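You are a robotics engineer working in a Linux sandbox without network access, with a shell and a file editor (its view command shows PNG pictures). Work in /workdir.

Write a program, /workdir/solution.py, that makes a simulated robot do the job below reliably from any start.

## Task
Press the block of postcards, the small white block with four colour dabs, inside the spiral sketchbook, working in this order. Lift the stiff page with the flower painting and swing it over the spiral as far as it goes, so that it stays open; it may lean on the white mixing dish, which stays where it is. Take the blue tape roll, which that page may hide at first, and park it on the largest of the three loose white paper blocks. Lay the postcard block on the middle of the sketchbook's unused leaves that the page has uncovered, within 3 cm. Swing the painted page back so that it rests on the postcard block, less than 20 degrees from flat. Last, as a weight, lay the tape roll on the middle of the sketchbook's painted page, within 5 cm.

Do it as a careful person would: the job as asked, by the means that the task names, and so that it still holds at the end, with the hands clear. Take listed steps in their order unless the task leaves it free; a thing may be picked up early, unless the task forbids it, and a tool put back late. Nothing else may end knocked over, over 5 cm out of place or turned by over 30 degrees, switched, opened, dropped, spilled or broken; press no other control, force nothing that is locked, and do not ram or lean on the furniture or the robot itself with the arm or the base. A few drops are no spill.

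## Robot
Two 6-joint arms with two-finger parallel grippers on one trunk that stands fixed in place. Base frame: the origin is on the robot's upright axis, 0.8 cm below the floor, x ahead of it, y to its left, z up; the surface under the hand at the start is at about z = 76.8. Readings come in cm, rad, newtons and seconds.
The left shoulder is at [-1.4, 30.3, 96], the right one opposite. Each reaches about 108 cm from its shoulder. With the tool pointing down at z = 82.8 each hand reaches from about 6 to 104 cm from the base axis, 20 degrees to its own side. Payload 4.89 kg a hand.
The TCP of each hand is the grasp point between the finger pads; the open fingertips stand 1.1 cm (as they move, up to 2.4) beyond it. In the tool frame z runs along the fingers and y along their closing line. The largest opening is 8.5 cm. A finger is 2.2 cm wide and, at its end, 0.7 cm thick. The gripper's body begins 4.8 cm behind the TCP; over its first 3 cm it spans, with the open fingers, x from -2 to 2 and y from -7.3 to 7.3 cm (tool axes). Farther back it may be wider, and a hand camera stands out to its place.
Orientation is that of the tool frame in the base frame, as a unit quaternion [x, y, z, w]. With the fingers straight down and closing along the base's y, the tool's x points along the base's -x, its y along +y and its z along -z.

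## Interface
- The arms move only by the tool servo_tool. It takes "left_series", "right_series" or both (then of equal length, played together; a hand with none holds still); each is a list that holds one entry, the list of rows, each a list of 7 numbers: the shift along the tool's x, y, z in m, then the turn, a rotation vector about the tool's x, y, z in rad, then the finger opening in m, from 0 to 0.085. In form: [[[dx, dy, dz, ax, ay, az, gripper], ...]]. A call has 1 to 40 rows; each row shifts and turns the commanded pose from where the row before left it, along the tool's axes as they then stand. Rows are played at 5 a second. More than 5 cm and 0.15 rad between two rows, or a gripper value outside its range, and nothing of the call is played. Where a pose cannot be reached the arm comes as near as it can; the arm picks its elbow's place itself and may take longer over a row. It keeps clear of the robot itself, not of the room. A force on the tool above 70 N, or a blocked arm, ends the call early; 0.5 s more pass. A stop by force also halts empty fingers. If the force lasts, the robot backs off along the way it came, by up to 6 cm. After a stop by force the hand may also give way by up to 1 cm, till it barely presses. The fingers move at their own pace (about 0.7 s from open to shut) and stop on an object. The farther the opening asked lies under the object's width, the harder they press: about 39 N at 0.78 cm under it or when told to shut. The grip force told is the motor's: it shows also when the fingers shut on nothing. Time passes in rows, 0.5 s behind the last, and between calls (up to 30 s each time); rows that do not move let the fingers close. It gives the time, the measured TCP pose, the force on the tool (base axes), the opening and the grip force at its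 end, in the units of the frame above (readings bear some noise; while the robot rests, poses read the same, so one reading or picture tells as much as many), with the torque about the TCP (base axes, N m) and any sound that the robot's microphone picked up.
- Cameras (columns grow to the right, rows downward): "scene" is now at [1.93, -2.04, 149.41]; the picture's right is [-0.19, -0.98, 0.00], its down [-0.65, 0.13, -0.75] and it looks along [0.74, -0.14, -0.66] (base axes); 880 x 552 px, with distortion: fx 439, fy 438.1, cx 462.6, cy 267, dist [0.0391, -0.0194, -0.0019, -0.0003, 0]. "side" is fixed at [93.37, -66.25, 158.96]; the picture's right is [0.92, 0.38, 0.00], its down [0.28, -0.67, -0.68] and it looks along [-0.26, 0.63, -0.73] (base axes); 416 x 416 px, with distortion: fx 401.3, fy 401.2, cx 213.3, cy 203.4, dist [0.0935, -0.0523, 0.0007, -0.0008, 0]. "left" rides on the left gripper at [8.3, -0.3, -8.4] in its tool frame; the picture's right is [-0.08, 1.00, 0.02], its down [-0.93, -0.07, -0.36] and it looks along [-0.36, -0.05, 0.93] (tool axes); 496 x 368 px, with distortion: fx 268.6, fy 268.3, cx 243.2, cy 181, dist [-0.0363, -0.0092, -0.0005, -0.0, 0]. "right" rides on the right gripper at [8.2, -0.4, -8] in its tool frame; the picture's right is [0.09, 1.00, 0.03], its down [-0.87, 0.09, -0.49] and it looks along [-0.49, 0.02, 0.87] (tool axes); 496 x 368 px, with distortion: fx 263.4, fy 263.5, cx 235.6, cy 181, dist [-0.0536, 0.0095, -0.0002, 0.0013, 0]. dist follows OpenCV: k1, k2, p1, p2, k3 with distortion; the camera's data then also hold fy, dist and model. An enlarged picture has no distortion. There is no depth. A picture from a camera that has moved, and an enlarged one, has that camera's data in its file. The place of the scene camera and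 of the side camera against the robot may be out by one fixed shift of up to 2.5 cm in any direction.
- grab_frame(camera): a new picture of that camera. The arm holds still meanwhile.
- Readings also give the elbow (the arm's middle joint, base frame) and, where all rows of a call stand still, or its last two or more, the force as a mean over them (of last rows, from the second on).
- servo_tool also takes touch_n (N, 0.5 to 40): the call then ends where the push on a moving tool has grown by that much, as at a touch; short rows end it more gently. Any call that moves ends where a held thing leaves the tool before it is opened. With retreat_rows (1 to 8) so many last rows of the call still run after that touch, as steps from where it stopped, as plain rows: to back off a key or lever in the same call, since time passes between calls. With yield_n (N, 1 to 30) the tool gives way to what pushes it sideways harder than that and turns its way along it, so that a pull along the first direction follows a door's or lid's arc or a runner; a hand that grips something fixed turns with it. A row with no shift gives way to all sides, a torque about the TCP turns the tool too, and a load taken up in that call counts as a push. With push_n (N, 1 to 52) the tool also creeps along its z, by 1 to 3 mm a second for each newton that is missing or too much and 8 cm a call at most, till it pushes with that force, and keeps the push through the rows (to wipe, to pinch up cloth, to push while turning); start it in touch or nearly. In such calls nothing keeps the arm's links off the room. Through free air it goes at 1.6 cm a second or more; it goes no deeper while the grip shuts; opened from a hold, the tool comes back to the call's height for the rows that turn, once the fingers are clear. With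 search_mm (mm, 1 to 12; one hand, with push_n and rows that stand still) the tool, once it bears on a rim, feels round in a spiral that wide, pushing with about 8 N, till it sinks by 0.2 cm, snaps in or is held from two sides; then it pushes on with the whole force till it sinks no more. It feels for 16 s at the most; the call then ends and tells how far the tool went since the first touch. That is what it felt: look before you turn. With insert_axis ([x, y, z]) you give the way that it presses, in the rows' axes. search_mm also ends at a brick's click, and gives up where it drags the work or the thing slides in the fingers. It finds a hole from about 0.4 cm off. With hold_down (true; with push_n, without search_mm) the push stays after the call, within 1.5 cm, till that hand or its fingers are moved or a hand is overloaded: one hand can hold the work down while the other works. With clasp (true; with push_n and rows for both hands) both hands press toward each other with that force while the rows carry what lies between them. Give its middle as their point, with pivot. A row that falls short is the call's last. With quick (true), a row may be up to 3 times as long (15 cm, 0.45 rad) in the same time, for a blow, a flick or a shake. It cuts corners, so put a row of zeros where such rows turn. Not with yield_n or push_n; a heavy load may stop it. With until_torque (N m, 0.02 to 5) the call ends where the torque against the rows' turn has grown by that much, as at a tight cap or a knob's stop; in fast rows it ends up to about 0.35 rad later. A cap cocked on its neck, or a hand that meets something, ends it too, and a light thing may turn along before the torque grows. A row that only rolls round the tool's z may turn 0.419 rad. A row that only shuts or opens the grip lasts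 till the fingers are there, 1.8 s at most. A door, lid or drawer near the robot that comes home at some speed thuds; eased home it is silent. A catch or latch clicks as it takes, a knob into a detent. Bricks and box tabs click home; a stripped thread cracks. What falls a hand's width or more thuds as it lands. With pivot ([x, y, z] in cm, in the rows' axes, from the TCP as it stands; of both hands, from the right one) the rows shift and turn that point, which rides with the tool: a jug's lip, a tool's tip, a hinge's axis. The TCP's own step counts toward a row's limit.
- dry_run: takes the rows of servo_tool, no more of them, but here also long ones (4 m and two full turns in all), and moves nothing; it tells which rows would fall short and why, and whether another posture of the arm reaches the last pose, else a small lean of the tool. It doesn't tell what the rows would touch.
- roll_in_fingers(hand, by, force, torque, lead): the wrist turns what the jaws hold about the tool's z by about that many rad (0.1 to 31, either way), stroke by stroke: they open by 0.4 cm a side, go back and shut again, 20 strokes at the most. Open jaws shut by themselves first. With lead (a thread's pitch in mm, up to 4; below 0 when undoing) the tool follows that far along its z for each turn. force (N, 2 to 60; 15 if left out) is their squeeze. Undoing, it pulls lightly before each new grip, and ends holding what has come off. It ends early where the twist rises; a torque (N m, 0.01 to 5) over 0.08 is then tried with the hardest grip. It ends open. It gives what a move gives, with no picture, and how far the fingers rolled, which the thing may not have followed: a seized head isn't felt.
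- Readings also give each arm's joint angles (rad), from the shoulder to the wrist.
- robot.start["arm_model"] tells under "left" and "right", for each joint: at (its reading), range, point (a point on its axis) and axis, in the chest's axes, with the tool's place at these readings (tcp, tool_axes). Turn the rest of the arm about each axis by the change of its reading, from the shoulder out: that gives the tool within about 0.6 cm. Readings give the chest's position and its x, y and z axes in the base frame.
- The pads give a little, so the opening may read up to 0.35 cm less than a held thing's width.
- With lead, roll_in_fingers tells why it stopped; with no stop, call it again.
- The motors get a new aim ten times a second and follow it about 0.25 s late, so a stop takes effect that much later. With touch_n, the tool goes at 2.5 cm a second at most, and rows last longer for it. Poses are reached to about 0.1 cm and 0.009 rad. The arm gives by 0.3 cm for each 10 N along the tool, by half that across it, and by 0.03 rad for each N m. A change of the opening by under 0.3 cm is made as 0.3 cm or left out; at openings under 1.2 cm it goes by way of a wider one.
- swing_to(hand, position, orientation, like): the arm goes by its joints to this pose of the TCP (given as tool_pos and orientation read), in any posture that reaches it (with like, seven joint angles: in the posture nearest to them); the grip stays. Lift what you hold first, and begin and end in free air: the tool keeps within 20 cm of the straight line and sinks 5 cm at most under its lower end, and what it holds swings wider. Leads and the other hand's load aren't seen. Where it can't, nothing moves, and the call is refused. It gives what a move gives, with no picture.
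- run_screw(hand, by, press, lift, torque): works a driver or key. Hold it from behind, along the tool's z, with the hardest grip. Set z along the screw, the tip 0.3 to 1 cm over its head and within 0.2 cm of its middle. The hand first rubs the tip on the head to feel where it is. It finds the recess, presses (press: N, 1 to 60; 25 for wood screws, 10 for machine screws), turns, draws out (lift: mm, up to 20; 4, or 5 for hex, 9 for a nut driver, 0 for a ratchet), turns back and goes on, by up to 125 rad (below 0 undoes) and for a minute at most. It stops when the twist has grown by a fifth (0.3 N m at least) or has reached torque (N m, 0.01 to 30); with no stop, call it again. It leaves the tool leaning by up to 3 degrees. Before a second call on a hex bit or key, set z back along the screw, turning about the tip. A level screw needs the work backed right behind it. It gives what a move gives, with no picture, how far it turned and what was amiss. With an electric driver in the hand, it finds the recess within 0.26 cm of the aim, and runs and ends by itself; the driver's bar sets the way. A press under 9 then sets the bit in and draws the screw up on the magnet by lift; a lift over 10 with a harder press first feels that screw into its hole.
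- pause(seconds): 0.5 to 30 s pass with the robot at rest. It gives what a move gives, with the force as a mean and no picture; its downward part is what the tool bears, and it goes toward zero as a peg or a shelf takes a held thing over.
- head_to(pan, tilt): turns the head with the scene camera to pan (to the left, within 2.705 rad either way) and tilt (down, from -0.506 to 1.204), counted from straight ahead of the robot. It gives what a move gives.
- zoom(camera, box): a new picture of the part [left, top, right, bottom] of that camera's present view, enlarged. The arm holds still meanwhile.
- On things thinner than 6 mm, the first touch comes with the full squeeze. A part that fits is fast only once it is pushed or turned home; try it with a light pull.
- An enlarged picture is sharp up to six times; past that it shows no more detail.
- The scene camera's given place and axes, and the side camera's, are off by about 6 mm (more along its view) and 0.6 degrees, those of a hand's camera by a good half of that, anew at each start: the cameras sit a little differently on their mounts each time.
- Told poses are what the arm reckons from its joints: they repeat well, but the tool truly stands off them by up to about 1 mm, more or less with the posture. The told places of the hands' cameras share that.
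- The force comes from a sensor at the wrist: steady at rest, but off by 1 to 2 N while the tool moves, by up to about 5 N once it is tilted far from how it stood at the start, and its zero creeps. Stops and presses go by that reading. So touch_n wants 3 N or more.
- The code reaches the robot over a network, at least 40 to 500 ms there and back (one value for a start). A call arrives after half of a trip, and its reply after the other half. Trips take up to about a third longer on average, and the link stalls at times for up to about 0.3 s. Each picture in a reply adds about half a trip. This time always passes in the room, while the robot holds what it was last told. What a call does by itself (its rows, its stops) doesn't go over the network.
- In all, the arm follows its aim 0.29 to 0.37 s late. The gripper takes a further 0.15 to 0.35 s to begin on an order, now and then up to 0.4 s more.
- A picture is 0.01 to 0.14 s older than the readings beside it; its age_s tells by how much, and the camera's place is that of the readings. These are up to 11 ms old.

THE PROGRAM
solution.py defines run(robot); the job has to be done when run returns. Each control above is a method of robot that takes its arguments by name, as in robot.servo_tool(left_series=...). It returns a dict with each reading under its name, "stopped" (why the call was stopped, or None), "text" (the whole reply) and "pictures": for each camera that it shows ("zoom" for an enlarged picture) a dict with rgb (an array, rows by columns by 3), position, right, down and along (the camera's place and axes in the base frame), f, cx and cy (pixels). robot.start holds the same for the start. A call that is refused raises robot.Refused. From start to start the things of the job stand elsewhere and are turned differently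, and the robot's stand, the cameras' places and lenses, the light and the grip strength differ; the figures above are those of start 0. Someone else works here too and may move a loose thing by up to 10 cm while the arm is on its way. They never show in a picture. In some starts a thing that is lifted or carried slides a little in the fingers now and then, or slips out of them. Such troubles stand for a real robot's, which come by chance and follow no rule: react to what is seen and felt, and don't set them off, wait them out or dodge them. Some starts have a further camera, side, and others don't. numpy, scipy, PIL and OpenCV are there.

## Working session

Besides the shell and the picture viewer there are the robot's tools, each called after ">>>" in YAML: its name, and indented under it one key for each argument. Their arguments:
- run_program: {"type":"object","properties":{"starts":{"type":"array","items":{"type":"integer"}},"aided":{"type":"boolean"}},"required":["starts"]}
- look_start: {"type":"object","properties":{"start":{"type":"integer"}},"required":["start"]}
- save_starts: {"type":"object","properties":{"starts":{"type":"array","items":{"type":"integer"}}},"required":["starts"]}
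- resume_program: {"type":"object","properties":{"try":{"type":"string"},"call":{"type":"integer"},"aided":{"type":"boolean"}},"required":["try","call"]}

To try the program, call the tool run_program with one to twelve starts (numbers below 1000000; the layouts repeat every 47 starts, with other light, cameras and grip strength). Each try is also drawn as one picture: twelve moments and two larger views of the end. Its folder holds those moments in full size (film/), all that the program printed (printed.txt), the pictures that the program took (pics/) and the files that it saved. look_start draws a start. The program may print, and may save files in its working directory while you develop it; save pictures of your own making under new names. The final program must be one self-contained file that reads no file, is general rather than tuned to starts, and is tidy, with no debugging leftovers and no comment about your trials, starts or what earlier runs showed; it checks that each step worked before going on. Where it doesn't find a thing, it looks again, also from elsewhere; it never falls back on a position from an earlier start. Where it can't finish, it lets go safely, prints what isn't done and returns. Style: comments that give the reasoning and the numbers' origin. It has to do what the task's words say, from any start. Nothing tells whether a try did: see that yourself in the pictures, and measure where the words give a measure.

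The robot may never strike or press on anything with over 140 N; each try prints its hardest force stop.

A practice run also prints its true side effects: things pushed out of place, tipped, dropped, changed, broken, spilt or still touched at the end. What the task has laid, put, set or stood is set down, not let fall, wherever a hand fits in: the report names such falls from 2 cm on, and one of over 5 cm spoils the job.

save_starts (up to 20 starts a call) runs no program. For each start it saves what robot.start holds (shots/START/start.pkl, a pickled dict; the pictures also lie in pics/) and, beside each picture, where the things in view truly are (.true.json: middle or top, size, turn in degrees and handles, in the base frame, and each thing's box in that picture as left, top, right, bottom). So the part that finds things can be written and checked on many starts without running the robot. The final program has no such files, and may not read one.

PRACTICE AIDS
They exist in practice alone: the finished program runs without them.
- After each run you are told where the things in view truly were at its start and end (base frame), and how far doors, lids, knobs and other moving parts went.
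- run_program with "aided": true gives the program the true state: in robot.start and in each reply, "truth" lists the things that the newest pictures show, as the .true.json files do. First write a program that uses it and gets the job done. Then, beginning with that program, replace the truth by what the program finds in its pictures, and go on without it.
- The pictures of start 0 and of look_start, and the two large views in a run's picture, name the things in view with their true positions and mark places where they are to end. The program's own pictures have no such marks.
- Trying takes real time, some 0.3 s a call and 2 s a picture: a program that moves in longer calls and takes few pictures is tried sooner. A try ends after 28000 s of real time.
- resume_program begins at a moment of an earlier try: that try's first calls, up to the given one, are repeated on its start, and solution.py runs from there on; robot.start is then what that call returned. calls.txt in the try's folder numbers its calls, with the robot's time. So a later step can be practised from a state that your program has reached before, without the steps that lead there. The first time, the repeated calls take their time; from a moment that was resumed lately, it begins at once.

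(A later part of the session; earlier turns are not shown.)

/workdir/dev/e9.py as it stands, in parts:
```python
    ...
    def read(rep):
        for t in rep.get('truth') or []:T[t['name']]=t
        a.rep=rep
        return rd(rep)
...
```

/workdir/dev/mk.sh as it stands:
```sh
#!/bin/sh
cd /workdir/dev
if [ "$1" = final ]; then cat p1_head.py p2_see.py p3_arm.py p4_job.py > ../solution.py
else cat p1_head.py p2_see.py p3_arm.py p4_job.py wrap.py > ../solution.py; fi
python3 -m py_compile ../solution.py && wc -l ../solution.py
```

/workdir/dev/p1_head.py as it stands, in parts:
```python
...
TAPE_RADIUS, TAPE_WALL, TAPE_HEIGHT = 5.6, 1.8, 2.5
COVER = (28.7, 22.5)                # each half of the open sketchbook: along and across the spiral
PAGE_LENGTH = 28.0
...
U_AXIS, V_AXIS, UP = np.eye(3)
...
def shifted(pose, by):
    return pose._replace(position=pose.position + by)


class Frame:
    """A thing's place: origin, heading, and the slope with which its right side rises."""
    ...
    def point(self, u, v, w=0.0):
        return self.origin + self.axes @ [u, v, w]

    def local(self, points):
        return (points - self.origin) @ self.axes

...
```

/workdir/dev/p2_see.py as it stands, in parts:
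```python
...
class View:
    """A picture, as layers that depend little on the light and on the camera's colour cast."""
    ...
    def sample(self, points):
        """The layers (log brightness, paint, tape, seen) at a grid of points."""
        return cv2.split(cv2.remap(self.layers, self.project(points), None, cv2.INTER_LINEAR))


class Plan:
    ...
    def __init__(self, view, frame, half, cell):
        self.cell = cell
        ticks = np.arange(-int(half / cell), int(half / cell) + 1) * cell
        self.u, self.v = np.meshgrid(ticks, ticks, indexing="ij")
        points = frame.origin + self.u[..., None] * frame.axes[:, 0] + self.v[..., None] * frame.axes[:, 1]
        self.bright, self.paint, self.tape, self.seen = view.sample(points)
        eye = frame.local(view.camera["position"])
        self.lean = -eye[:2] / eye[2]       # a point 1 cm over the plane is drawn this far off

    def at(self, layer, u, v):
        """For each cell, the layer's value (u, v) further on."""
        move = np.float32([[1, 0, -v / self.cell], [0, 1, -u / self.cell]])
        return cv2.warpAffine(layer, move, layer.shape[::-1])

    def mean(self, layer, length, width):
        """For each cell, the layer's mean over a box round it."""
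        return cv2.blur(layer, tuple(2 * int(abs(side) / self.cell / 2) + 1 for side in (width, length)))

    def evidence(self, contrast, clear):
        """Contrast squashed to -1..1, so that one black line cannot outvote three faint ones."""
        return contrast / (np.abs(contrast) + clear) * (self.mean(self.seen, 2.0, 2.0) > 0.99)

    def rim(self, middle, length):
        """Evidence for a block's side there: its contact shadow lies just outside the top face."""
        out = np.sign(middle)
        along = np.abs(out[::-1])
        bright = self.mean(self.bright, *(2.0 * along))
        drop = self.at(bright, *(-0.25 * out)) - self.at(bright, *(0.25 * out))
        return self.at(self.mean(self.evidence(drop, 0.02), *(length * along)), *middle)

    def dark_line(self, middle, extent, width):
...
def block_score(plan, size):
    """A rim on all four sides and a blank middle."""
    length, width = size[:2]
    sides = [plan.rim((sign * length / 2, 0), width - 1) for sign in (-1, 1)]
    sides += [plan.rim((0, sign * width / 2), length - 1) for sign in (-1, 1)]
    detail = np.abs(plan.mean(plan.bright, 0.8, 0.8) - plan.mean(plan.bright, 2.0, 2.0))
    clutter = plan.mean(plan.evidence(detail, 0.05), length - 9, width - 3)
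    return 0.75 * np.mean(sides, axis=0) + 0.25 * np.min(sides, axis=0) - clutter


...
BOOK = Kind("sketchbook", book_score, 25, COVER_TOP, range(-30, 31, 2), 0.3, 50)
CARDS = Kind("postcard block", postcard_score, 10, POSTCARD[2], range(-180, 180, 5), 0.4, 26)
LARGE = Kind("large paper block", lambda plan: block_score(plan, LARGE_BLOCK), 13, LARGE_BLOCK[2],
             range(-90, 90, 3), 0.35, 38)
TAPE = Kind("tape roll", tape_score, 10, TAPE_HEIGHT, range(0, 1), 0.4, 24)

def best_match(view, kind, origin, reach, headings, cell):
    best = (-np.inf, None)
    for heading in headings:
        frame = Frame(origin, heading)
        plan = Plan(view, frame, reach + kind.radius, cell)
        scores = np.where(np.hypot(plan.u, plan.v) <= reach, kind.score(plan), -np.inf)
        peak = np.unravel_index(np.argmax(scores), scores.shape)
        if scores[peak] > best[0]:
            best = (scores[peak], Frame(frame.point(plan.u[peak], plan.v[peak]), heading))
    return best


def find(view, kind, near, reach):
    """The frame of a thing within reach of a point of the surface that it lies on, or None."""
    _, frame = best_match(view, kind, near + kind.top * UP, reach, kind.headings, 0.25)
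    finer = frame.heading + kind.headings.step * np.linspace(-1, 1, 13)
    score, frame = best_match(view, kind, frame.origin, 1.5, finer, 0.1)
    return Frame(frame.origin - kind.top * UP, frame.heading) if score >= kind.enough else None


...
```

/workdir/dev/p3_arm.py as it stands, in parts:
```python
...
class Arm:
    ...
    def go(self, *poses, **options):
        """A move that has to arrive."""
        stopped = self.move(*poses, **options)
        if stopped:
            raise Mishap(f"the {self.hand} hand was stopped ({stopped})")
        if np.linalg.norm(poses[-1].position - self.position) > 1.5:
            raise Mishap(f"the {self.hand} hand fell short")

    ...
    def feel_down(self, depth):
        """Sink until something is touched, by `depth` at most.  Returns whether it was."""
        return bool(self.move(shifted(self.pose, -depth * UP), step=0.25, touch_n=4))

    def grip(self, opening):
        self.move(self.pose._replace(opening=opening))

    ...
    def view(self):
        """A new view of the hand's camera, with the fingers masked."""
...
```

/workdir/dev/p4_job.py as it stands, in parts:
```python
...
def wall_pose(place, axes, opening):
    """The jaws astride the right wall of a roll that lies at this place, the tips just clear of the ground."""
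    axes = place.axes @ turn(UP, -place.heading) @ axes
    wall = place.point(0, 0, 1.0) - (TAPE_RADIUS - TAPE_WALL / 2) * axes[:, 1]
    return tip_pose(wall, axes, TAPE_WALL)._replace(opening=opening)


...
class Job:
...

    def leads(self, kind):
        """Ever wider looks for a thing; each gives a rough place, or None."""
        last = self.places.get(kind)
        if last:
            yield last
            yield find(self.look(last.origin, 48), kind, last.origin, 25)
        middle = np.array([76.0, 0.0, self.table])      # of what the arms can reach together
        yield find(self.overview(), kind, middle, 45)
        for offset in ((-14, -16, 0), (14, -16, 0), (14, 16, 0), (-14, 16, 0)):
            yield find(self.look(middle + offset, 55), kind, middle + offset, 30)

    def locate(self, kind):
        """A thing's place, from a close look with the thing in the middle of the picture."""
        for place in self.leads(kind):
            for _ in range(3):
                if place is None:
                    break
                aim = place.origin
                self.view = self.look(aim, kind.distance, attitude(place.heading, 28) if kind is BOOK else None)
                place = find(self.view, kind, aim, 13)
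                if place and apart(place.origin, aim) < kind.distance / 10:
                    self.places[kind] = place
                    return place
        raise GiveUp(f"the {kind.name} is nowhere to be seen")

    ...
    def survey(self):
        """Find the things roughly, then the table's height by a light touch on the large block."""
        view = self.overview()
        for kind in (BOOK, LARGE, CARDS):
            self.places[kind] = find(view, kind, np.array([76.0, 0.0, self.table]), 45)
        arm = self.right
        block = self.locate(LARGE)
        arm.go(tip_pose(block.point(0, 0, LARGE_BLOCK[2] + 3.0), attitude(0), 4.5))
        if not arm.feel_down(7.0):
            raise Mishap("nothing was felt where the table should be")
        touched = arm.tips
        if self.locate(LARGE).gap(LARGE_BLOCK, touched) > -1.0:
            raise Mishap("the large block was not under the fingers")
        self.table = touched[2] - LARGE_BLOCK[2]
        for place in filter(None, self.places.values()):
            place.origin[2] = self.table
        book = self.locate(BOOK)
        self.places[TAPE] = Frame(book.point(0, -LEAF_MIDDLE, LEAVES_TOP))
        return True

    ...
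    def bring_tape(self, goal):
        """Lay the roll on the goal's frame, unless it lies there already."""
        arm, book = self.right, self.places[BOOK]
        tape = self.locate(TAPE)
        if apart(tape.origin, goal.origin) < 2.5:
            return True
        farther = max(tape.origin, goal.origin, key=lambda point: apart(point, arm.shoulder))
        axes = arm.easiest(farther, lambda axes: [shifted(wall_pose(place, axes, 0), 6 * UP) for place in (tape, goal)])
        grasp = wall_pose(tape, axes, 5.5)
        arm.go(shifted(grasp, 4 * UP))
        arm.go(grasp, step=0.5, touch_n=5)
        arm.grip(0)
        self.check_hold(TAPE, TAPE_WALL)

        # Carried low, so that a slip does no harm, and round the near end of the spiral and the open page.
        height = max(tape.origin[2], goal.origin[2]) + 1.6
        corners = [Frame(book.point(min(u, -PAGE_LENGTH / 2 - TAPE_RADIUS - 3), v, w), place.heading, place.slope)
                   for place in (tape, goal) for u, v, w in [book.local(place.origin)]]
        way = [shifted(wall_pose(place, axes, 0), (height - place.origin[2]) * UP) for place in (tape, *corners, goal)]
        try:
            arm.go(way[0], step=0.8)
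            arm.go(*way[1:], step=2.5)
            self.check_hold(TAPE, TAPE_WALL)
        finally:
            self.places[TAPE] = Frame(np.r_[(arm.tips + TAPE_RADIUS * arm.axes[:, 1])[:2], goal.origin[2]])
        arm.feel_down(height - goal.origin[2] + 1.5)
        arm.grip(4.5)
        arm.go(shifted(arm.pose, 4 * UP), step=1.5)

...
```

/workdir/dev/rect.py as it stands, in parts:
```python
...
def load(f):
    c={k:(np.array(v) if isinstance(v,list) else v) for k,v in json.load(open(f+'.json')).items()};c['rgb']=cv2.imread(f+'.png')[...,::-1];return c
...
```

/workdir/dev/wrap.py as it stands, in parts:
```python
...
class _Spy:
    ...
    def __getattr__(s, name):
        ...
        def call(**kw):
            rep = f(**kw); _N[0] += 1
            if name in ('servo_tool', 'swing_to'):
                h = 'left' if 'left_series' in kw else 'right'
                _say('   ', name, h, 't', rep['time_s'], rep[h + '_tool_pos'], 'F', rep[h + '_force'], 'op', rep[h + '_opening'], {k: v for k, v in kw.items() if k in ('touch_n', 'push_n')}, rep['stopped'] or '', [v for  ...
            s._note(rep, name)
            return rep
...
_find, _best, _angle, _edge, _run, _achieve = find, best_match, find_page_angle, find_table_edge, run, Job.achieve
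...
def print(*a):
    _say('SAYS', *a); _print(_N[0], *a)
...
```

View /workdir/dev/m1.png

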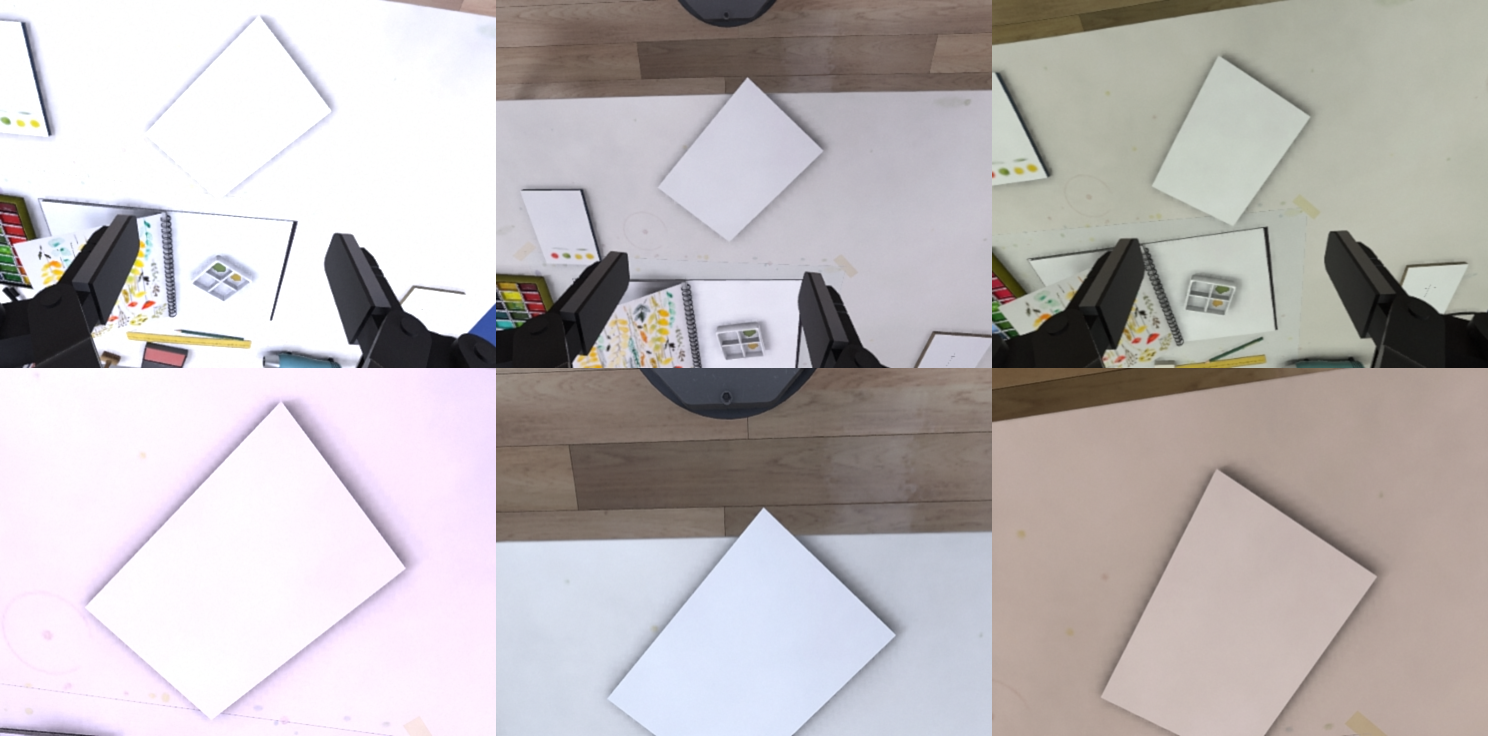

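```bash
cd /workdir/dev; python3 - <<'E'
def sub(f,a,b):
    p=open(f).read();assert p.count(a)==1,(f,a,p.count(a));open(f,'w').write(p.replace(a,b))
sub('p2_see.py','''        return self.at(self.mean(self.evidence(drop, 0.02), *(length * along)), *middle)
''','''        # An overexposed picture keeps little of the shadow, but none of the grain either.
        grain = np.median(np.abs(drop[::4, ::4])[self.seen[::4, ::4] >= self.seen[::4, ::4].max()])
        return self.at(self.mean(self.evidence(drop, 0.005 + 3 * min(grain, 0.005)), *(length * along)), *middle)
''')
sub('p2_see.py','''    """A rim on all four sides and a blank middle."""''','''    """A rim on all four sides, and a middle that is blank but for the tape roll."""''')
sub('p2_see.py','''    clutter = plan.mean(plan.evidence(detail, 0.05), length - 9, width - 3)
''','''    detail *= plan.mean(plan.tape, 6.0, 6.0) < 0.02
    clutter = plan.mean(plan.evidence(detail, 0.05), length - 9, width - 3)
''')
sub('p2_see.py','''def best_match(view, kind, origin, reach, headings, cell):''','''def best_match(view, kind, origin, reach, headings, cell, book):''')
sub('p2_see.py','''        scores = np.where(np.hypot(plan.u, plan.v) <= reach, kind.score(plan), -np.inf)
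''','''        scores = np.where(np.hypot(plan.u, plan.v) <= reach, kind.score(plan), -1.0)
        if kind is LARGE and book:      # a leaf is as wide as the block is long, and could pass for it
            scores[np.all(np.abs(book.local(plan.points))[..., :2] < COVER * np.array([0.5, 1]), axis=2)] = -1.0
''')
sub('p2_see.py','''        points = frame.origin + self.u[..., None] * frame.axes[:, 0] + self.v[..., None] * frame.axes[:, 1]
        self.bright, self.paint, self.tape, self.seen = view.sample(points)''','''        self.points = frame.origin + self.u[..., None] * frame.axes[:, 0] + self.v[..., None] * frame.axes[:, 1]
        self.bright, self.paint, self.tape, self.seen = view.sample(self.points)''')
sub('p2_see.py','def find(view, kind, near, reach):','def find(view, kind, near, reach, book=None):')
sub('p2_see.py','kind.headings, 0.25)','kind.headings, 0.25, book)')
sub('p2_see.py','finer, 0.1)','finer, 0.1, book)')
p=open('p4_job.py').read()
p=p.replace("yield find(","yield self.find(").replace("place = find(self.view","place = self.find(self.view").replace("self.places[kind] = find(view","self.places[kind] = self.find(view")
p=p.replace('''    def leads(self, kind):''','''    def find(self, view, kind, near, reach):
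        return find(view, kind, near, reach, self.places.get(BOOK))

    def leads(self, kind):''')
open('p4_job.py','w').write(p)
sub('p4_job.py','''    wall = place.point(0, 0, 1.0) - ''','''    corner = 1.1 * abs(axes[2, 0])      # a tilted finger's corner hangs this far under its tip's middle
    wall = place.point(0, 0, corner + 0.15) - ''')
sub('p4_job.py','''        arm.go(shifted(grasp, 4 * UP))
        arm.go(grasp, step=0.5, touch_n=5)
        arm.grip(0)
''','''        arm.go(shifted(grasp, 3 * UP))
        arm.feel_down(6.0)
        arm.go(shifted(arm.pose, 0.55 * UP))    # closing, the fingers reach 0.4 cm further
        arm.grip(0)
''')
sub('p4_job.py','''        height = max(tape.origin[2], goal.origin[2]) + 1.6
        corners = [Frame(book.point(min(u, -PAGE_LENGTH / 2 - TAPE_RADIUS - 3), v, w), place.heading, place.slope)
                   for place in (tape, goal) for u, v, w in [book.local(place.origin)]]
        way = [shifted(wall_pose(place, axes, 0), (height - place.origin[2]) * UP) for place in (tape, *corners, goal)]
''','''        corners = [Frame(book.point(min(u, -PAGE_LENGTH / 2 - TAPE_RADIUS - 3), v, w), place.heading, place.slope)
                   for place in (tape, goal) for u, v, w in [book.local(place.origin)]]
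        way = [shifted(wall_pose(place, axes, 0), 1.9 * UP) for place in (tape, *corners, goal)]
''')
sub('p4_job.py','arm.feel_down(height - goal.origin[2] + 1.5)','arm.feel_down(3.5)')
sub('wrap.py','''def find(view, kind, near, reach):
    f = _find(view, kind, near, reach)''','''def find(view, kind, near, reach, book=None):
    f = _find(view, kind, near, reach, book)''')
sub('wrap.py',"rep['stopped'] or ''","(rep['stopped'] or '')[8:75]")
E
./mk.sh
cat > t3.py <<'E'
# replay the logged finds of some runs with the present code
import sys,pickle,glob
exec(open('p1_head.py').read()+open('p2_see.py').read())
np.set_printoptions(precision=1,suppress=True,linewidth=200)
bm=best_match;S=[0]
def best_match(*a):
    r=bm(*a);S[0]=r[0];return r
K={k.name:k for k in(BOOK,CARDS,LARGE,TAPE)}
def views(pat):
    for f in sorted(glob.glob('../runs/'+pat+'/views.pkl')):
        for what,n,cam,seen,args,T in pickle.load(open(f,'rb')):
            yield f.split('/')[2],what,n,cam,seen,args,T
def mk(cam,seen):
    v=View(cam);v.layers[...,3]=seen;return v
def tbook(T): return Frame(np.r_[T['painted page']['pivot'][:2],T['sketchbook']['foot_top_z'][0]],T['sketchbook']['yaw']+90)
if __name__=='__main__':
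  for run,what,n,cam,seen,args,T in views(sys.argv[1]):
    if what!='find' or sys.argv[2] not in args[0]:continue
    k=K[args[0]];f=find(mk(cam,seen),k._replace(enough=-2),*args[1:],tbook(T) if T else None)
    c=0 if not T else T['painted page']['pivot'] if k is BOOK else T[{'tape roll':'masking tape'}.get(k.name,k.name)]['centre']
    print(run,n,args[2],'%.2f'%S[0],(f.origin-c)[:2])
E
sed -i 's/kind is LARGE and book/kind.name == LARGE.name and book/' p2_see.py; python3 t3.py 012* large; nproc
```

```text
882 ../solution.py
012_start0 4 45 0.80 [ 2.9 -1.2]
012_start0 6 13 0.80 [-0.4 -0.2]
012_start0 10 13 0.66 [-0.4 -0.2]
012_start0 22 13 0.81 [-0.5 -0.1]
012_start0 31 13 0.86 [-0.5 -0.1]
012_start0 41 13 0.69 [-0.5 -0.1]
012_start0 52 13 0.47 [-0.7  0.1]
012_start0 64 13 0.73 [-0.5 -0.1]
012_start0 66 25 0.64 [-0.6 -0.2]
012_start0 69 45 0.75 [ 2.7 -1.2]
012_start0 71 13 0.16 [ 16.6 -21.8]
012_start0 83 13 0.22 [ 16.4 -22. ]
012_start0 85 13 0.26 [ 45.9 -21.6]
012_start0 97 13 0.24 [ 47.8 -21.8]
012_start0 99 25 0.25 [ 47.8 -21.7]
012_start0 101 13 0.14 [ 16.6 -22. ]
2
```

```bash
cd /workdir/dev; cat > ed.py <<'E'
def sub(f,a,b):
    p=open(f).read();assert p.count(a)==1,(f,a,p.count(a));open(f,'w').write(p.replace(a,b))
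E
python3 - <<'E'
from ed import sub
sub('p2_see.py','''        if kind.name == LARGE.name and book:      # a leaf is as wide as the block is long, and could pass for it
''','''        if book:
''')
sub('p4_job.py','''        return find(view, kind, near, reach, self.places.get(BOOK))''','''        # A leaf is as wide as the large block is long, and could pass for it.
        return find(view, kind, near, reach, self.places.get(BOOK) if kind is LARGE else None)''')
sub('t3.py','tbook(T) if T else None','tbook(T) if T and k is LARGE else None')
E
./mk.sh
```

```text
883 ../solution.py
```

>>> run_program:
  starts: [0,1,2]
  aided: true

```text
start 0: the program ran to its end; ended at 235 s after 104 calls; force stops 0; side effects: none; picture: runs/014_start0/film.png
truly, at the start (base frame, cm): painted page middle [93.2, -14.8, 82.9], turned to 28.2 degrees (shut 0.0, open 180.0); masking tape middle [93.0, -15.4, 78.9], turned -91.0 degrees; large paper block middle [62.2, 5.3, 77.4], turned -132.0 degrees; postcard block middle [59.3, -27.2, 77.2], turned -91.0 degrees; sketchbook middle [93.2, -15.9, 77.8], turned -90.0 degrees
truly, at the end (base frame, cm): painted page middle [93.5, -16.1, 79.2], turned to 7.9 degrees (shut 0.0, open 180.0); masking tape middle [92.4, -16.1, 80.5], turned -77.0 degrees; large paper block middle [62.2, 5.3, 77.4], turned -132.0 degrees; postcard block middle [92.7, -16.1, 78.0], turned -89.0 degrees; sketchbook middle [93.4, -15.8, 77.8], turned -90.0 degrees
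truly, parts that move: painted page turns from 0 (shut) to 180 (open) degrees: 28.2 at the start, 7.9 to 158.1 on the way, 7.9 at the end; sketchbook cover turns from 0 (shut) to 180 (open) degrees: 180 at the start, 180 to 180 on the way, 180 at the end
103 The postcard block is pressed in the sketchbook, under the tape roll.

start 1: the program ran to its end; ended at 248 s after 117 calls; force stops 0; side effects: none; picture: runs/014_start1/film.png
truly, at the start (base frame, cm): painted page middle [96.5, -2.9, 82.0], turned to 28.2 degrees (shut 0.0, open 180.0); masking tape middle [96.3, -3.5, 78.0], turned -83.0 degrees; large paper block middle [57.9, 12.3, 76.5], turned -126.0 degrees; postcard block middle [72.3, -17.1, 76.4], turned -83.0 degrees; sketchbook middle [96.6, -3.9, 76.9], turned -82.0 degrees
truly, at the end (base frame, cm): painted page middle [97.2, -4.1, 78.4], turned to 8.0 degrees (shut 0.0, open 180.0); masking tape middle [96.5, -4.1, 79.6], turned -66.0 degrees; large paper block middle [57.9, 12.3, 76.5], turned -126.0 degrees; postcard block middle [96.6, -4.1, 77.2], turned -82.0 degrees; sketchbook middle [97.2, -3.8, 76.9], turned -82.0 degrees
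truly, parts that move: painted page turns from 0 (shut) to 180 (open) degrees: 28.2 at the start, 8 to 161.4 on the way, 8 at the end; sketchbook cover turns from 0 (shut) to 180 (open) degrees: 180 at the start, 180 to 180 on the way, 180 at the end
32 Once more, because the tape roll is not in the fingers.
116 The postcard block is pressed in the sketchbook, under the tape roll.

start 2: the program ran to its end; ended at 233 s after 105 calls; force stops 0; side effects: none; picture: runs/014_start2/film.png
truly, at the start (base frame, cm): painted page middle [94.1, -0.9, 81.6], turned to 28.2 degrees (shut 0.0, open 180.0); masking tape middle [94.0, -1.4, 77.6], turned -84.0 degrees; large paper block middle [62.0, 22.6, 76.1], turned -122.0 degrees; postcard block middle [58.3, -11.3, 75.9], turned -84.0 degrees; sketchbook middle [94.3, -1.9, 76.4], turned -83.0 degrees
truly, at the end (base frame, cm): painted page middle [94.6, -2.0, 78.0], turned to 8.4 degrees (shut 0.0, open 180.0); masking tape middle [93.7, -1.7, 79.2], turned -74.0 degrees; large paper block middle [62.0, 22.6, 76.1], turned -122.0 degrees; postcard block middle [94.5, -1.7, 76.7], turned -83.0 degrees; sketchbook middle [94.5, -1.8, 76.4], turned -83.0 degrees
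truly, parts that move: painted page turns from 0 (shut) to 180 (open) degrees: 28.2 at the start, 8.4 to 156.5 on the way, 8.4 at the end; sketchbook cover turns from 0 (shut) to 180 (open) degrees: 180 at the start, 180 to 180 on the way, 180 at the end
104 The postcard block is pressed in the sketchbook, under the tape roll.
```

```bash
cd /workdir; cat runs/014_start1/log.txt | sed 's/servo_tool right//; s/(right hand): the force on the tool changed by as much as w.*/touch/; s/foot_top_z/z/' | cut -c1-170 | tail -n +30
```

```text
 24 FIND sketchbook reach 13 score 0.66 [95.2  6.7 75.9] err [-0.2  0.1] 0.7
 24 ANGLE 161.0 true 161.4
 24 STEP park_tape
 25      t 57.5 [54.63, 11.61, 103.93] F [0.4, -0.4, 0.4] op 8.51 {}  
 26 FIND large paper block reach 13 score 0.92 [57.6 12.3 75.9] err [-0.3  0. ] 0.5
 27      t 61.6 [94.28, -5.8, 91.32] F [-0.1, -0.4, -0.4] op 8.51 {}  
 28 FIND tape roll reach 13 score 0.71 [96.4 -3.6 76.7] err [-0.1 -0.1] -0.0
 29      t 63.0 [97.23, -8.26, 82.59] F [-0.1, 0.1, 0.1] op 5.51 {}  
 29        masking tape moved [ 5.8 -1.8  0. ] to [102.3, -5.3, 78.0] {'yaw': -84.0, 'tilt': 0, 'z': [76.8, 79.3]}
 30      t 65.4 [97.34, -8.28, 81.11] F [-0.6, -0.1, 0.8] op 5.51 {'touch_n': 4} in row 9 (right hand): the force on the tool changed by as much as  
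 31      t 66.3 [97.31, -8.3, 81.62] F [-0.3, 0.3, -0.7] op 5.51 {}  
 32      t 67.9 [97.32, -8.28, 81.65] F [-0.4, 0.4, -0.6] op 0.0 {}  
 32        masking tape moved [ 0.4 -0.2  0. ] to [102.7, -5.5, 78.0] {'yaw': -80.0, 'tilt': 0, 'z': [76.8, 79.3]}
 32 SAYS Once more, because the tape roll is not in the fingers.
 33      t 69.3 [97.34, -8.28, 81.68] F [0.0, 0.3, -0.5] op 4.49 {}  
 34      t 73.4 [54.82, 11.7, 104.13] F [0.5, -0.6, 0.1] op 8.48 {}  
 35 FIND large paper block reach 13 score 0.92 [57.5 12.4 75.9] err [-0.4  0.1] 0.0
 36      t 77.5 [94.53, -4.88, 91.27] F [-0.6, 0.0, -0.1] op 8.48 {}  
 37 FIND tape roll reach 13 score 0.67 [102.4  -5.5  76.7] err [-0.3 -0. ] -0.0
 38      t 79.2 [97.94, -7.72, 90.69] F [-0.7, 0.1, -0.5] op 8.48 {}  
 39 FIND tape roll reach 13 score 0.66 [102.6  -5.5  76.7] err [-0.1 -0. ] -0.0
 40      t 81.2 [102.97, -10.37, 82.5] F [-0.4, 0.2, -0.8] op 5.48 {}  
 41      t 85.0 [102.94, -10.36, 79.02] F [-0.1, 0.4, -0.1] op 5.48 {'touch_n': 4} in row 16 (right hand): the force on the tool changed by as much as 
 42      t 85.8 [102.93, -10.38, 79.5] F [-0.8, 0.5, -0.6] op 5.48 {}  
 43      t 87.5 [102.92, -10.38, 79.65] F [-0.8, 0.3, -0.4] op 2.05 {}  
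 43        masking tape moved [-0.9 -0.4  0.1] to [101.8, -5.9, 78.1] {'yaw': -70.0, 'tilt': 1, 'z': [76.8, 79.4]}
 44      t 88.7 [103.04, -10.36, 81.33] F [-0.2, 0.7, -2.0] op 2.05 {}  
 44        masking tape moved [0.1 0.  1.7] to [101.9, -5.9, 79.8] {'yaw': -71.0, 'tilt': 1, 'z': [78.5, 81.1]}
 45      t 94.4 [57.89, 7.63, 81.84] F [-0.1, 0.6, -1.5] op 2.05 {}  
 45        masking tape moved [-45.   18.1   0.5] to [56.9, 12.2, 80.3] {'yaw': -72.0, 'tilt': 4, 'z': [78.5, 82.1]}
 46      t 96.8 [57.98, 7.62, 80.25] F [0.6, 0.4, -0.7] op 2.05 {'touch_n': 4} in row 9 (right hand): the force on the tool changed by as much as  
 46        masking tape moved [ 0.   0.  -1.6] to [56.9, 12.2, 78.7] {'yaw': -72.0, 'tilt': 4, 'z': [76.9, 80.5]}
 47      t 98.0 [57.97, 7.62, 80.25] F [-0.1, 0.4, -0.4] op 4.52 {}  
 47        masking tape moved [ 0.   0.  -0.4] to [56.9, 12.2, 78.3] {'yaw': -73.0, 'tilt': 0, 'z': [77.1, 79.6]}
 48      t 99.2 [57.94, 7.61, 84.26] F [-0.3, 0.5, -0.8] op 4.52 {}  
 49      t 101.7 [54.83, 11.97, 104.0] F [0.5, -0.3, -0.1] op 8.51 {}  
 50 FIND large paper block reach 13 score 0.90 [57.6 12.3 75.9] err [-0.3  0. ] 0.5
 51      t 104.2 [58.62, 12.86, 91.74] F [0.0, -0.5, 0.1] op 8.51 {}  
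 52 FIND tape roll reach 13 score 0.75 [56.8 12.1 77. ] err [-0.1 -0.1] -0.0
 52 STEP lay_cards
 53      t 107.2 [73.0, -16.54, 92.51] F [-0.3, -0.2, 0.0] op 8.51 {}  
 54 FIND postcard block reach 13 score 0.86 [ 72.1 -17.   75.9] err [-0.2  0.1] -0.3
 55      t 110.3 [53.49, -19.26, 110.74] F [0.0, 0.3, 0.3] op 8.51 {}  
 56 EDGE [ 50.7 -19.7  75.9] (array([-47.7, -10. ,  -1. ]), np.float64(-0.3))
 57      t 112.6 [54.48, -19.96, 92.53] F [0.2, -0.2, 0.3] op 8.51 {}  
 58 EDGE [ 50.9 -19.7  75.9] (array([-47.5, -10. ,  -1. ]), np.float64(-0.3))
 59      t 114.8 [72.98, -17.51, 92.53] F [0.0, -0.2, -0.1] op 8.51 {}  
 60 FIND postcard block reach 13 score 0.86 [ 72.1 -17.1  75.9] err [-0.2 -0. ] 0.5
 61      t 116.9 [75.44, -16.74, 80.54] F [-0.3, -0.3, 0.5] op 4.03 {}  
 62      t 119.2 [75.48, -16.75, 78.99] F [-0.2, -0.6, 0.8] op 4.03 {'touch_n': 4} in row 9 (right hand): the force on the tool changed by as much as  
 63      t 124.9 [61.78, -18.38, 78.99] F [3.6, -0.1, 10.2] op 4.09 {'push_n': 10}  
 63        postcard block moved [-12.4  -1.3   0. ] to [59.9, -18.4, 76.4] {'yaw': -85.0, 'tilt': 0, 'z': [76.0, 76.8]}
 64      t 127.3 [60.25, -19.15, 92.09] F [0.3, -0.1, -0.3] op 8.48 {}  
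 65 FIND postcard block reach 13 score 0.85 [ 59.6 -18.4  75.9] err [-0.3 -0. ] 0.8
 66      t 129.7 [62.25, -18.09, 80.46] F [-0.2, -0.3, 0.3] op 3.96 {}  
 67      t 132.0 [62.25, -18.08, 78.99] F [-0.1, -0.5, 1.1] op 3.96 {'touch_n': 4} in row 8 (right hand): the force on the tool changed by as much as  
 68      t 135.2 [56.67, -18.76, 78.98] F [3.5, 0.6, 10.3] op 3.99 {'push_n': 10}  
 68        postcard block moved [-5.1 -0.6  0. ] to [54.8, -19.0, 76.4] {'yaw': -85.0, 'tilt': 0, 'z': [76.0, 76.8]}
 69      t 137.6 [55.05, -19.62, 92.11] F [0.1, -0.1, -0.3] op 8.51 {}  
 70 FIND postcard block reach 13 score 0.86 [ 54.5 -18.9  75.9] err [-0.3  0.1] 0.0
 71      t 140.0 [56.52, -18.74, 80.48] F [0.1, -0.5, -0.2] op 3.99 {}  
 72      t 142.3 [56.57, -18.73, 79.02] F [0.3, -0.1, 0.8] op 4.03 {'touch_n': 4} in row 9 (right hand): the force on the tool changed by as much as  
 73      t 144.1 [55.95, -18.81, 78.96] F [2.4, -0.1, 9.6] op 4.03 {'push_n': 10}  
 73        postcard block moved [-0.6  0.   0. ] to [54.2, -19.0, 76.4] {'yaw': -85.0, 'tilt': 0, 'z': [76.0, 76.8]}
 74      t 146.0 [54.56, -19.5, 92.13] F [0.4, -0.2, -0.3] op 8.51 {}  
 75 FIND postcard block reach 13 score 0.86 [ 54.  -19.   75.9] err [-0.2  0. ] 0.0
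 76      t 148.4 [58.07, -21.0, 109.99] F [-0.3, -0.3, -0.3] op 8.51 {}  
 77     swing_to right t 153.0 [57.98, -21.02, 110.0] F [1.0, 1.6, -0.9] op 8.51 {}  
 78      t 155.2 [45.15, -19.8, 89.12] F [0.1, 1.0, -0.5] op 4.52 {}  
 79 FIND postcard block reach 6 score 0.70 [ 54.2 -19.2  75.9] err [ 0.  -0.2] 0.8
 80      t 156.6 [44.2, -19.99, 81.62] F [0.5, 0.9, -0.1] op 4.52 {}  
 81      t 162.3 [48.4, -19.6, 80.29] F [0.4, 1.2, -1.3] op 3.53 {'touch_n': 8}  
 81        postcard block moved [0.3 0.  1.4] to [54.5, -19.0, 77.8] {'yaw': -85.0, 'tilt': 11, 'z': [76.0, 79.6]}
 82      t 163.7 [48.38, -19.6, 80.3] F [0.7, 1.6, -0.9] op 0.79 {}  
 82        postcard block moved [0.5 0.  0.6] to [55.0, -19.0, 78.4] {'yaw': -85.0, 'tilt': 16, 'z': [76.0, 80.8]}
 83      t 165.2 [51.51, -19.29, 81.92] F [0.9, 1.8, -1.7] op 0.99 {}  
 83        postcard block moved [2.9 0.4 0.9] to [57.9, -18.6, 79.3] {'yaw': -85.0, 'tilt': 25, 'z': [76.0, 82.5]}
 84      t 170.0 [89.76, -5.18, 82.27] F [0.7, 1.3, -2.0] op 0.79 {}  
 84        postcard block moved [38.4 14.4  0.8] to [96.3, -4.2, 80.1] {'yaw': -82.0, 'tilt': 20, 'z': [77.4, 82.8]}
 85      t 171.0 [89.88, -5.2, 81.63] F [0.5, 1.3, -0.9] op 0.79 {'touch_n': 6}  
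 85        postcard block moved [ 0.1  0.  -0.6] to [96.4, -4.2, 79.5] {'yaw': -82.0, 'tilt': 18, 'z': [76.8, 82.2]}
 86      t 172.1 [90.34, -4.89, 81.38] F [0.5, 1.2, -0.9] op 3.04 {}  
 86        postcard block moved [ 0.2  0.1 -0.7] to [96.6, -4.1, 78.8] {'yaw': -83.0, 'tilt': 13, 'z': [76.8, 80.9]}
 87      t 175.5 [85.19, -5.73, 80.25] F [0.5, 0.9, -0.8] op 3.04 {}  
 87        postcard block moved [-0.3 -0.1 -1.6] to [96.3, -4.2, 77.2] {'yaw': -82.0, 'tilt': 0, 'z': [76.8, 77.6]}
 88      t 179.0 [57.95, -20.94, 109.94] F [0.7, 1.4, -0.6] op 3.04 {}  
 89     swing_to right t 183.6 [57.97, -21.03, 110.0] F [0.0, -0.3, 0.2] op 3.04 {}  
 90      t 187.0 [93.32, -6.11, 93.14] F [-0.1, 0.0, -0.2] op 8.51 {}  
 91 FIND postcard block reach 13 score 0.47 [96.3 -4.2 76.7] err [-0. -0.] -0.5
 91 STEP close_page
 92      t 190.0 [71.49, 3.0, 108.11] F [0.0, 0.2, -0.7] op 8.51 {}  
 93 FIND sketchbook reach 13 score 0.66 [95.1  6.8 75.9] err [-0.3  0.2] 0.7
 93 ANGLE 160.5 true 161.4
 94      t 194.7 [77.14, 20.95, 82.9] F [-0.2, 0.5, -1.0] op 6.83 {}  
 95      t 197.4 [82.02, 21.54, 82.81] F [-0.2, 0.7, -0.9] op 6.83 {'touch_n': 8}  
 96      t 204.5 [87.59, -11.22, 81.76] F [-0.8, 0.5, -0.8] op 8.51 {}  
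 96        painted page moved [  3.2 -21.1  -1.2] to [97.2, -4.0, 78.7] {'now': 9.6}
 96        postcard block moved [0.3 0.1 0. ] to [96.6, -4.1, 77.2] {'yaw': -82.0, 'tilt': 0, 'z': [76.8, 77.6]}
 96        sketchbook moved [0.4 0.2 0. ] to [97.2, -3.8, 76.9] {'yaw': -82.0, 'tilt': 0, 'z': [76.0, 77.8]}
 97      t 207.3 [82.59, -11.88, 81.73] F [0.5, 0.5, -0.9] op 8.51 {}  
 97        painted page moved [ 0.  -0.1 -0.3] to [97.2, -4.1, 78.4] {'now': 8.1}
 98      t 211.2 [71.38, 3.19, 107.88] F [0.3, -0.2, -0.8] op 8.51 {}  
 99 FIND sketchbook reach 13 score 0.61 [95.4  6.8 75.9] err [-0.3  0.1] 0.0
 99 ANGLE 6.5 true 8.1
 99 STEP weigh_page
100      t 213.4 [71.63, 2.93, 108.01] F [-0.2, 0.3, -0.1] op 8.51 {}  
101 FIND sketchbook reach 13 score 0.60 [95.4  6.8 75.9] err [-0.3  0.1] 0.0
101 ANGLE 6.5 true 8.1
102      t 216.7 [58.32, 11.47, 91.68] F [-0.2, -0.2, 0.3] op 8.51 {}  
103 FIND tape roll reach 13 score 0.74 [56.8 12.1 77. ] err [-0.1 -0.1] -0.0
104      t 218.6 [57.7, 7.44, 82.79] F [0.0, 0.2, -0.6] op 5.51 {}  
105      t 222.6 [57.74, 7.44, 79.31] F [0.0, 0.0, 0.4] op 5.51 {'touch_n': 4} in row 17 (right hand): the force on the tool changed by as much as 
106      t 223.4 [57.71, 7.45, 79.81] F [-0.3, 0.1, -0.6] op 5.51 {}  
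107      t 225.0 [57.71, 7.46, 79.83] F [-0.6, 0.3, -0.6] op 2.05 {}  
107        masking tape moved [-0.5 -0.3  0. ] to [56.4, 11.9, 78.3] {'yaw': -66.0, 'tilt': 0, 'z': [77.1, 79.6]}
108      t 226.3 [57.71, 7.34, 81.74] F [-0.6, 0.1, -1.5] op 2.05 {}  
108        masking tape moved [ 0.  -0.1  1.9] to [56.4, 11.8, 80.2] {'yaw': -66.0, 'tilt': 0, 'z': [78.9, 81.5]}
109      t 231.3 [97.76, -8.29, 83.29] F [-0.2, 0.0, -1.5] op 2.01 {}  
109        masking tape moved [ 40.1 -15.8   1.1] to [96.5, -4.0, 81.3] {'yaw': -66.0, 'tilt': 6, 'z': [79.5, 83.1]}
110      t 233.7 [97.79, -8.32, 81.93] F [-0.4, 0.3, 0.5] op 2.01 {'touch_n': 4} in row 9 (right hand): the force on the tool changed by as much as  
110        masking tape moved [ 0.1  0.  -1.3] to [96.6, -4.0, 80.0] {'yaw': -66.0, 'tilt': 5, 'z': [78.1, 81.8]}
111      t 235.2 [97.79, -8.32, 81.93] F [-0.4, 0.1, -0.5] op 4.52 {}  
111        masking tape moved [-0.1 -0.1 -0.4] to [96.5, -4.1, 79.6] {'yaw': -66.0, 'tilt': 8, 'z': [77.4, 81.8]}
112      t 236.4 [97.76, -8.33, 85.92] F [0.2, 0.0, -0.7] op 4.52 {}  
113      t 239.5 [71.64, 2.88, 107.95] F [-0.3, -0.2, -0.5] op 8.51 {}  
114 FIND sketchbook reach 13 score 0.61 [95.4  6.9 75.9] err [-0.3  0.2] -0.3
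114 ANGLE 7.0 true 8.0
115      t 242.9 [92.3, -5.58, 92.0] F [-0.2, 0.5, -0.7] op 8.51 {}  
116 FIND tape roll reach 13 score 0.61 [96.8 -4.2 78.1] err [ 0.3 -0.1] -0.0
116 SAYS The postcard block is pressed in the sketchbook, under the tape roll.
117      t 247.7 [40.11, -48.34, 114.16] F [-0.3, -1.0, -0.3] op 8.51 {}  
```

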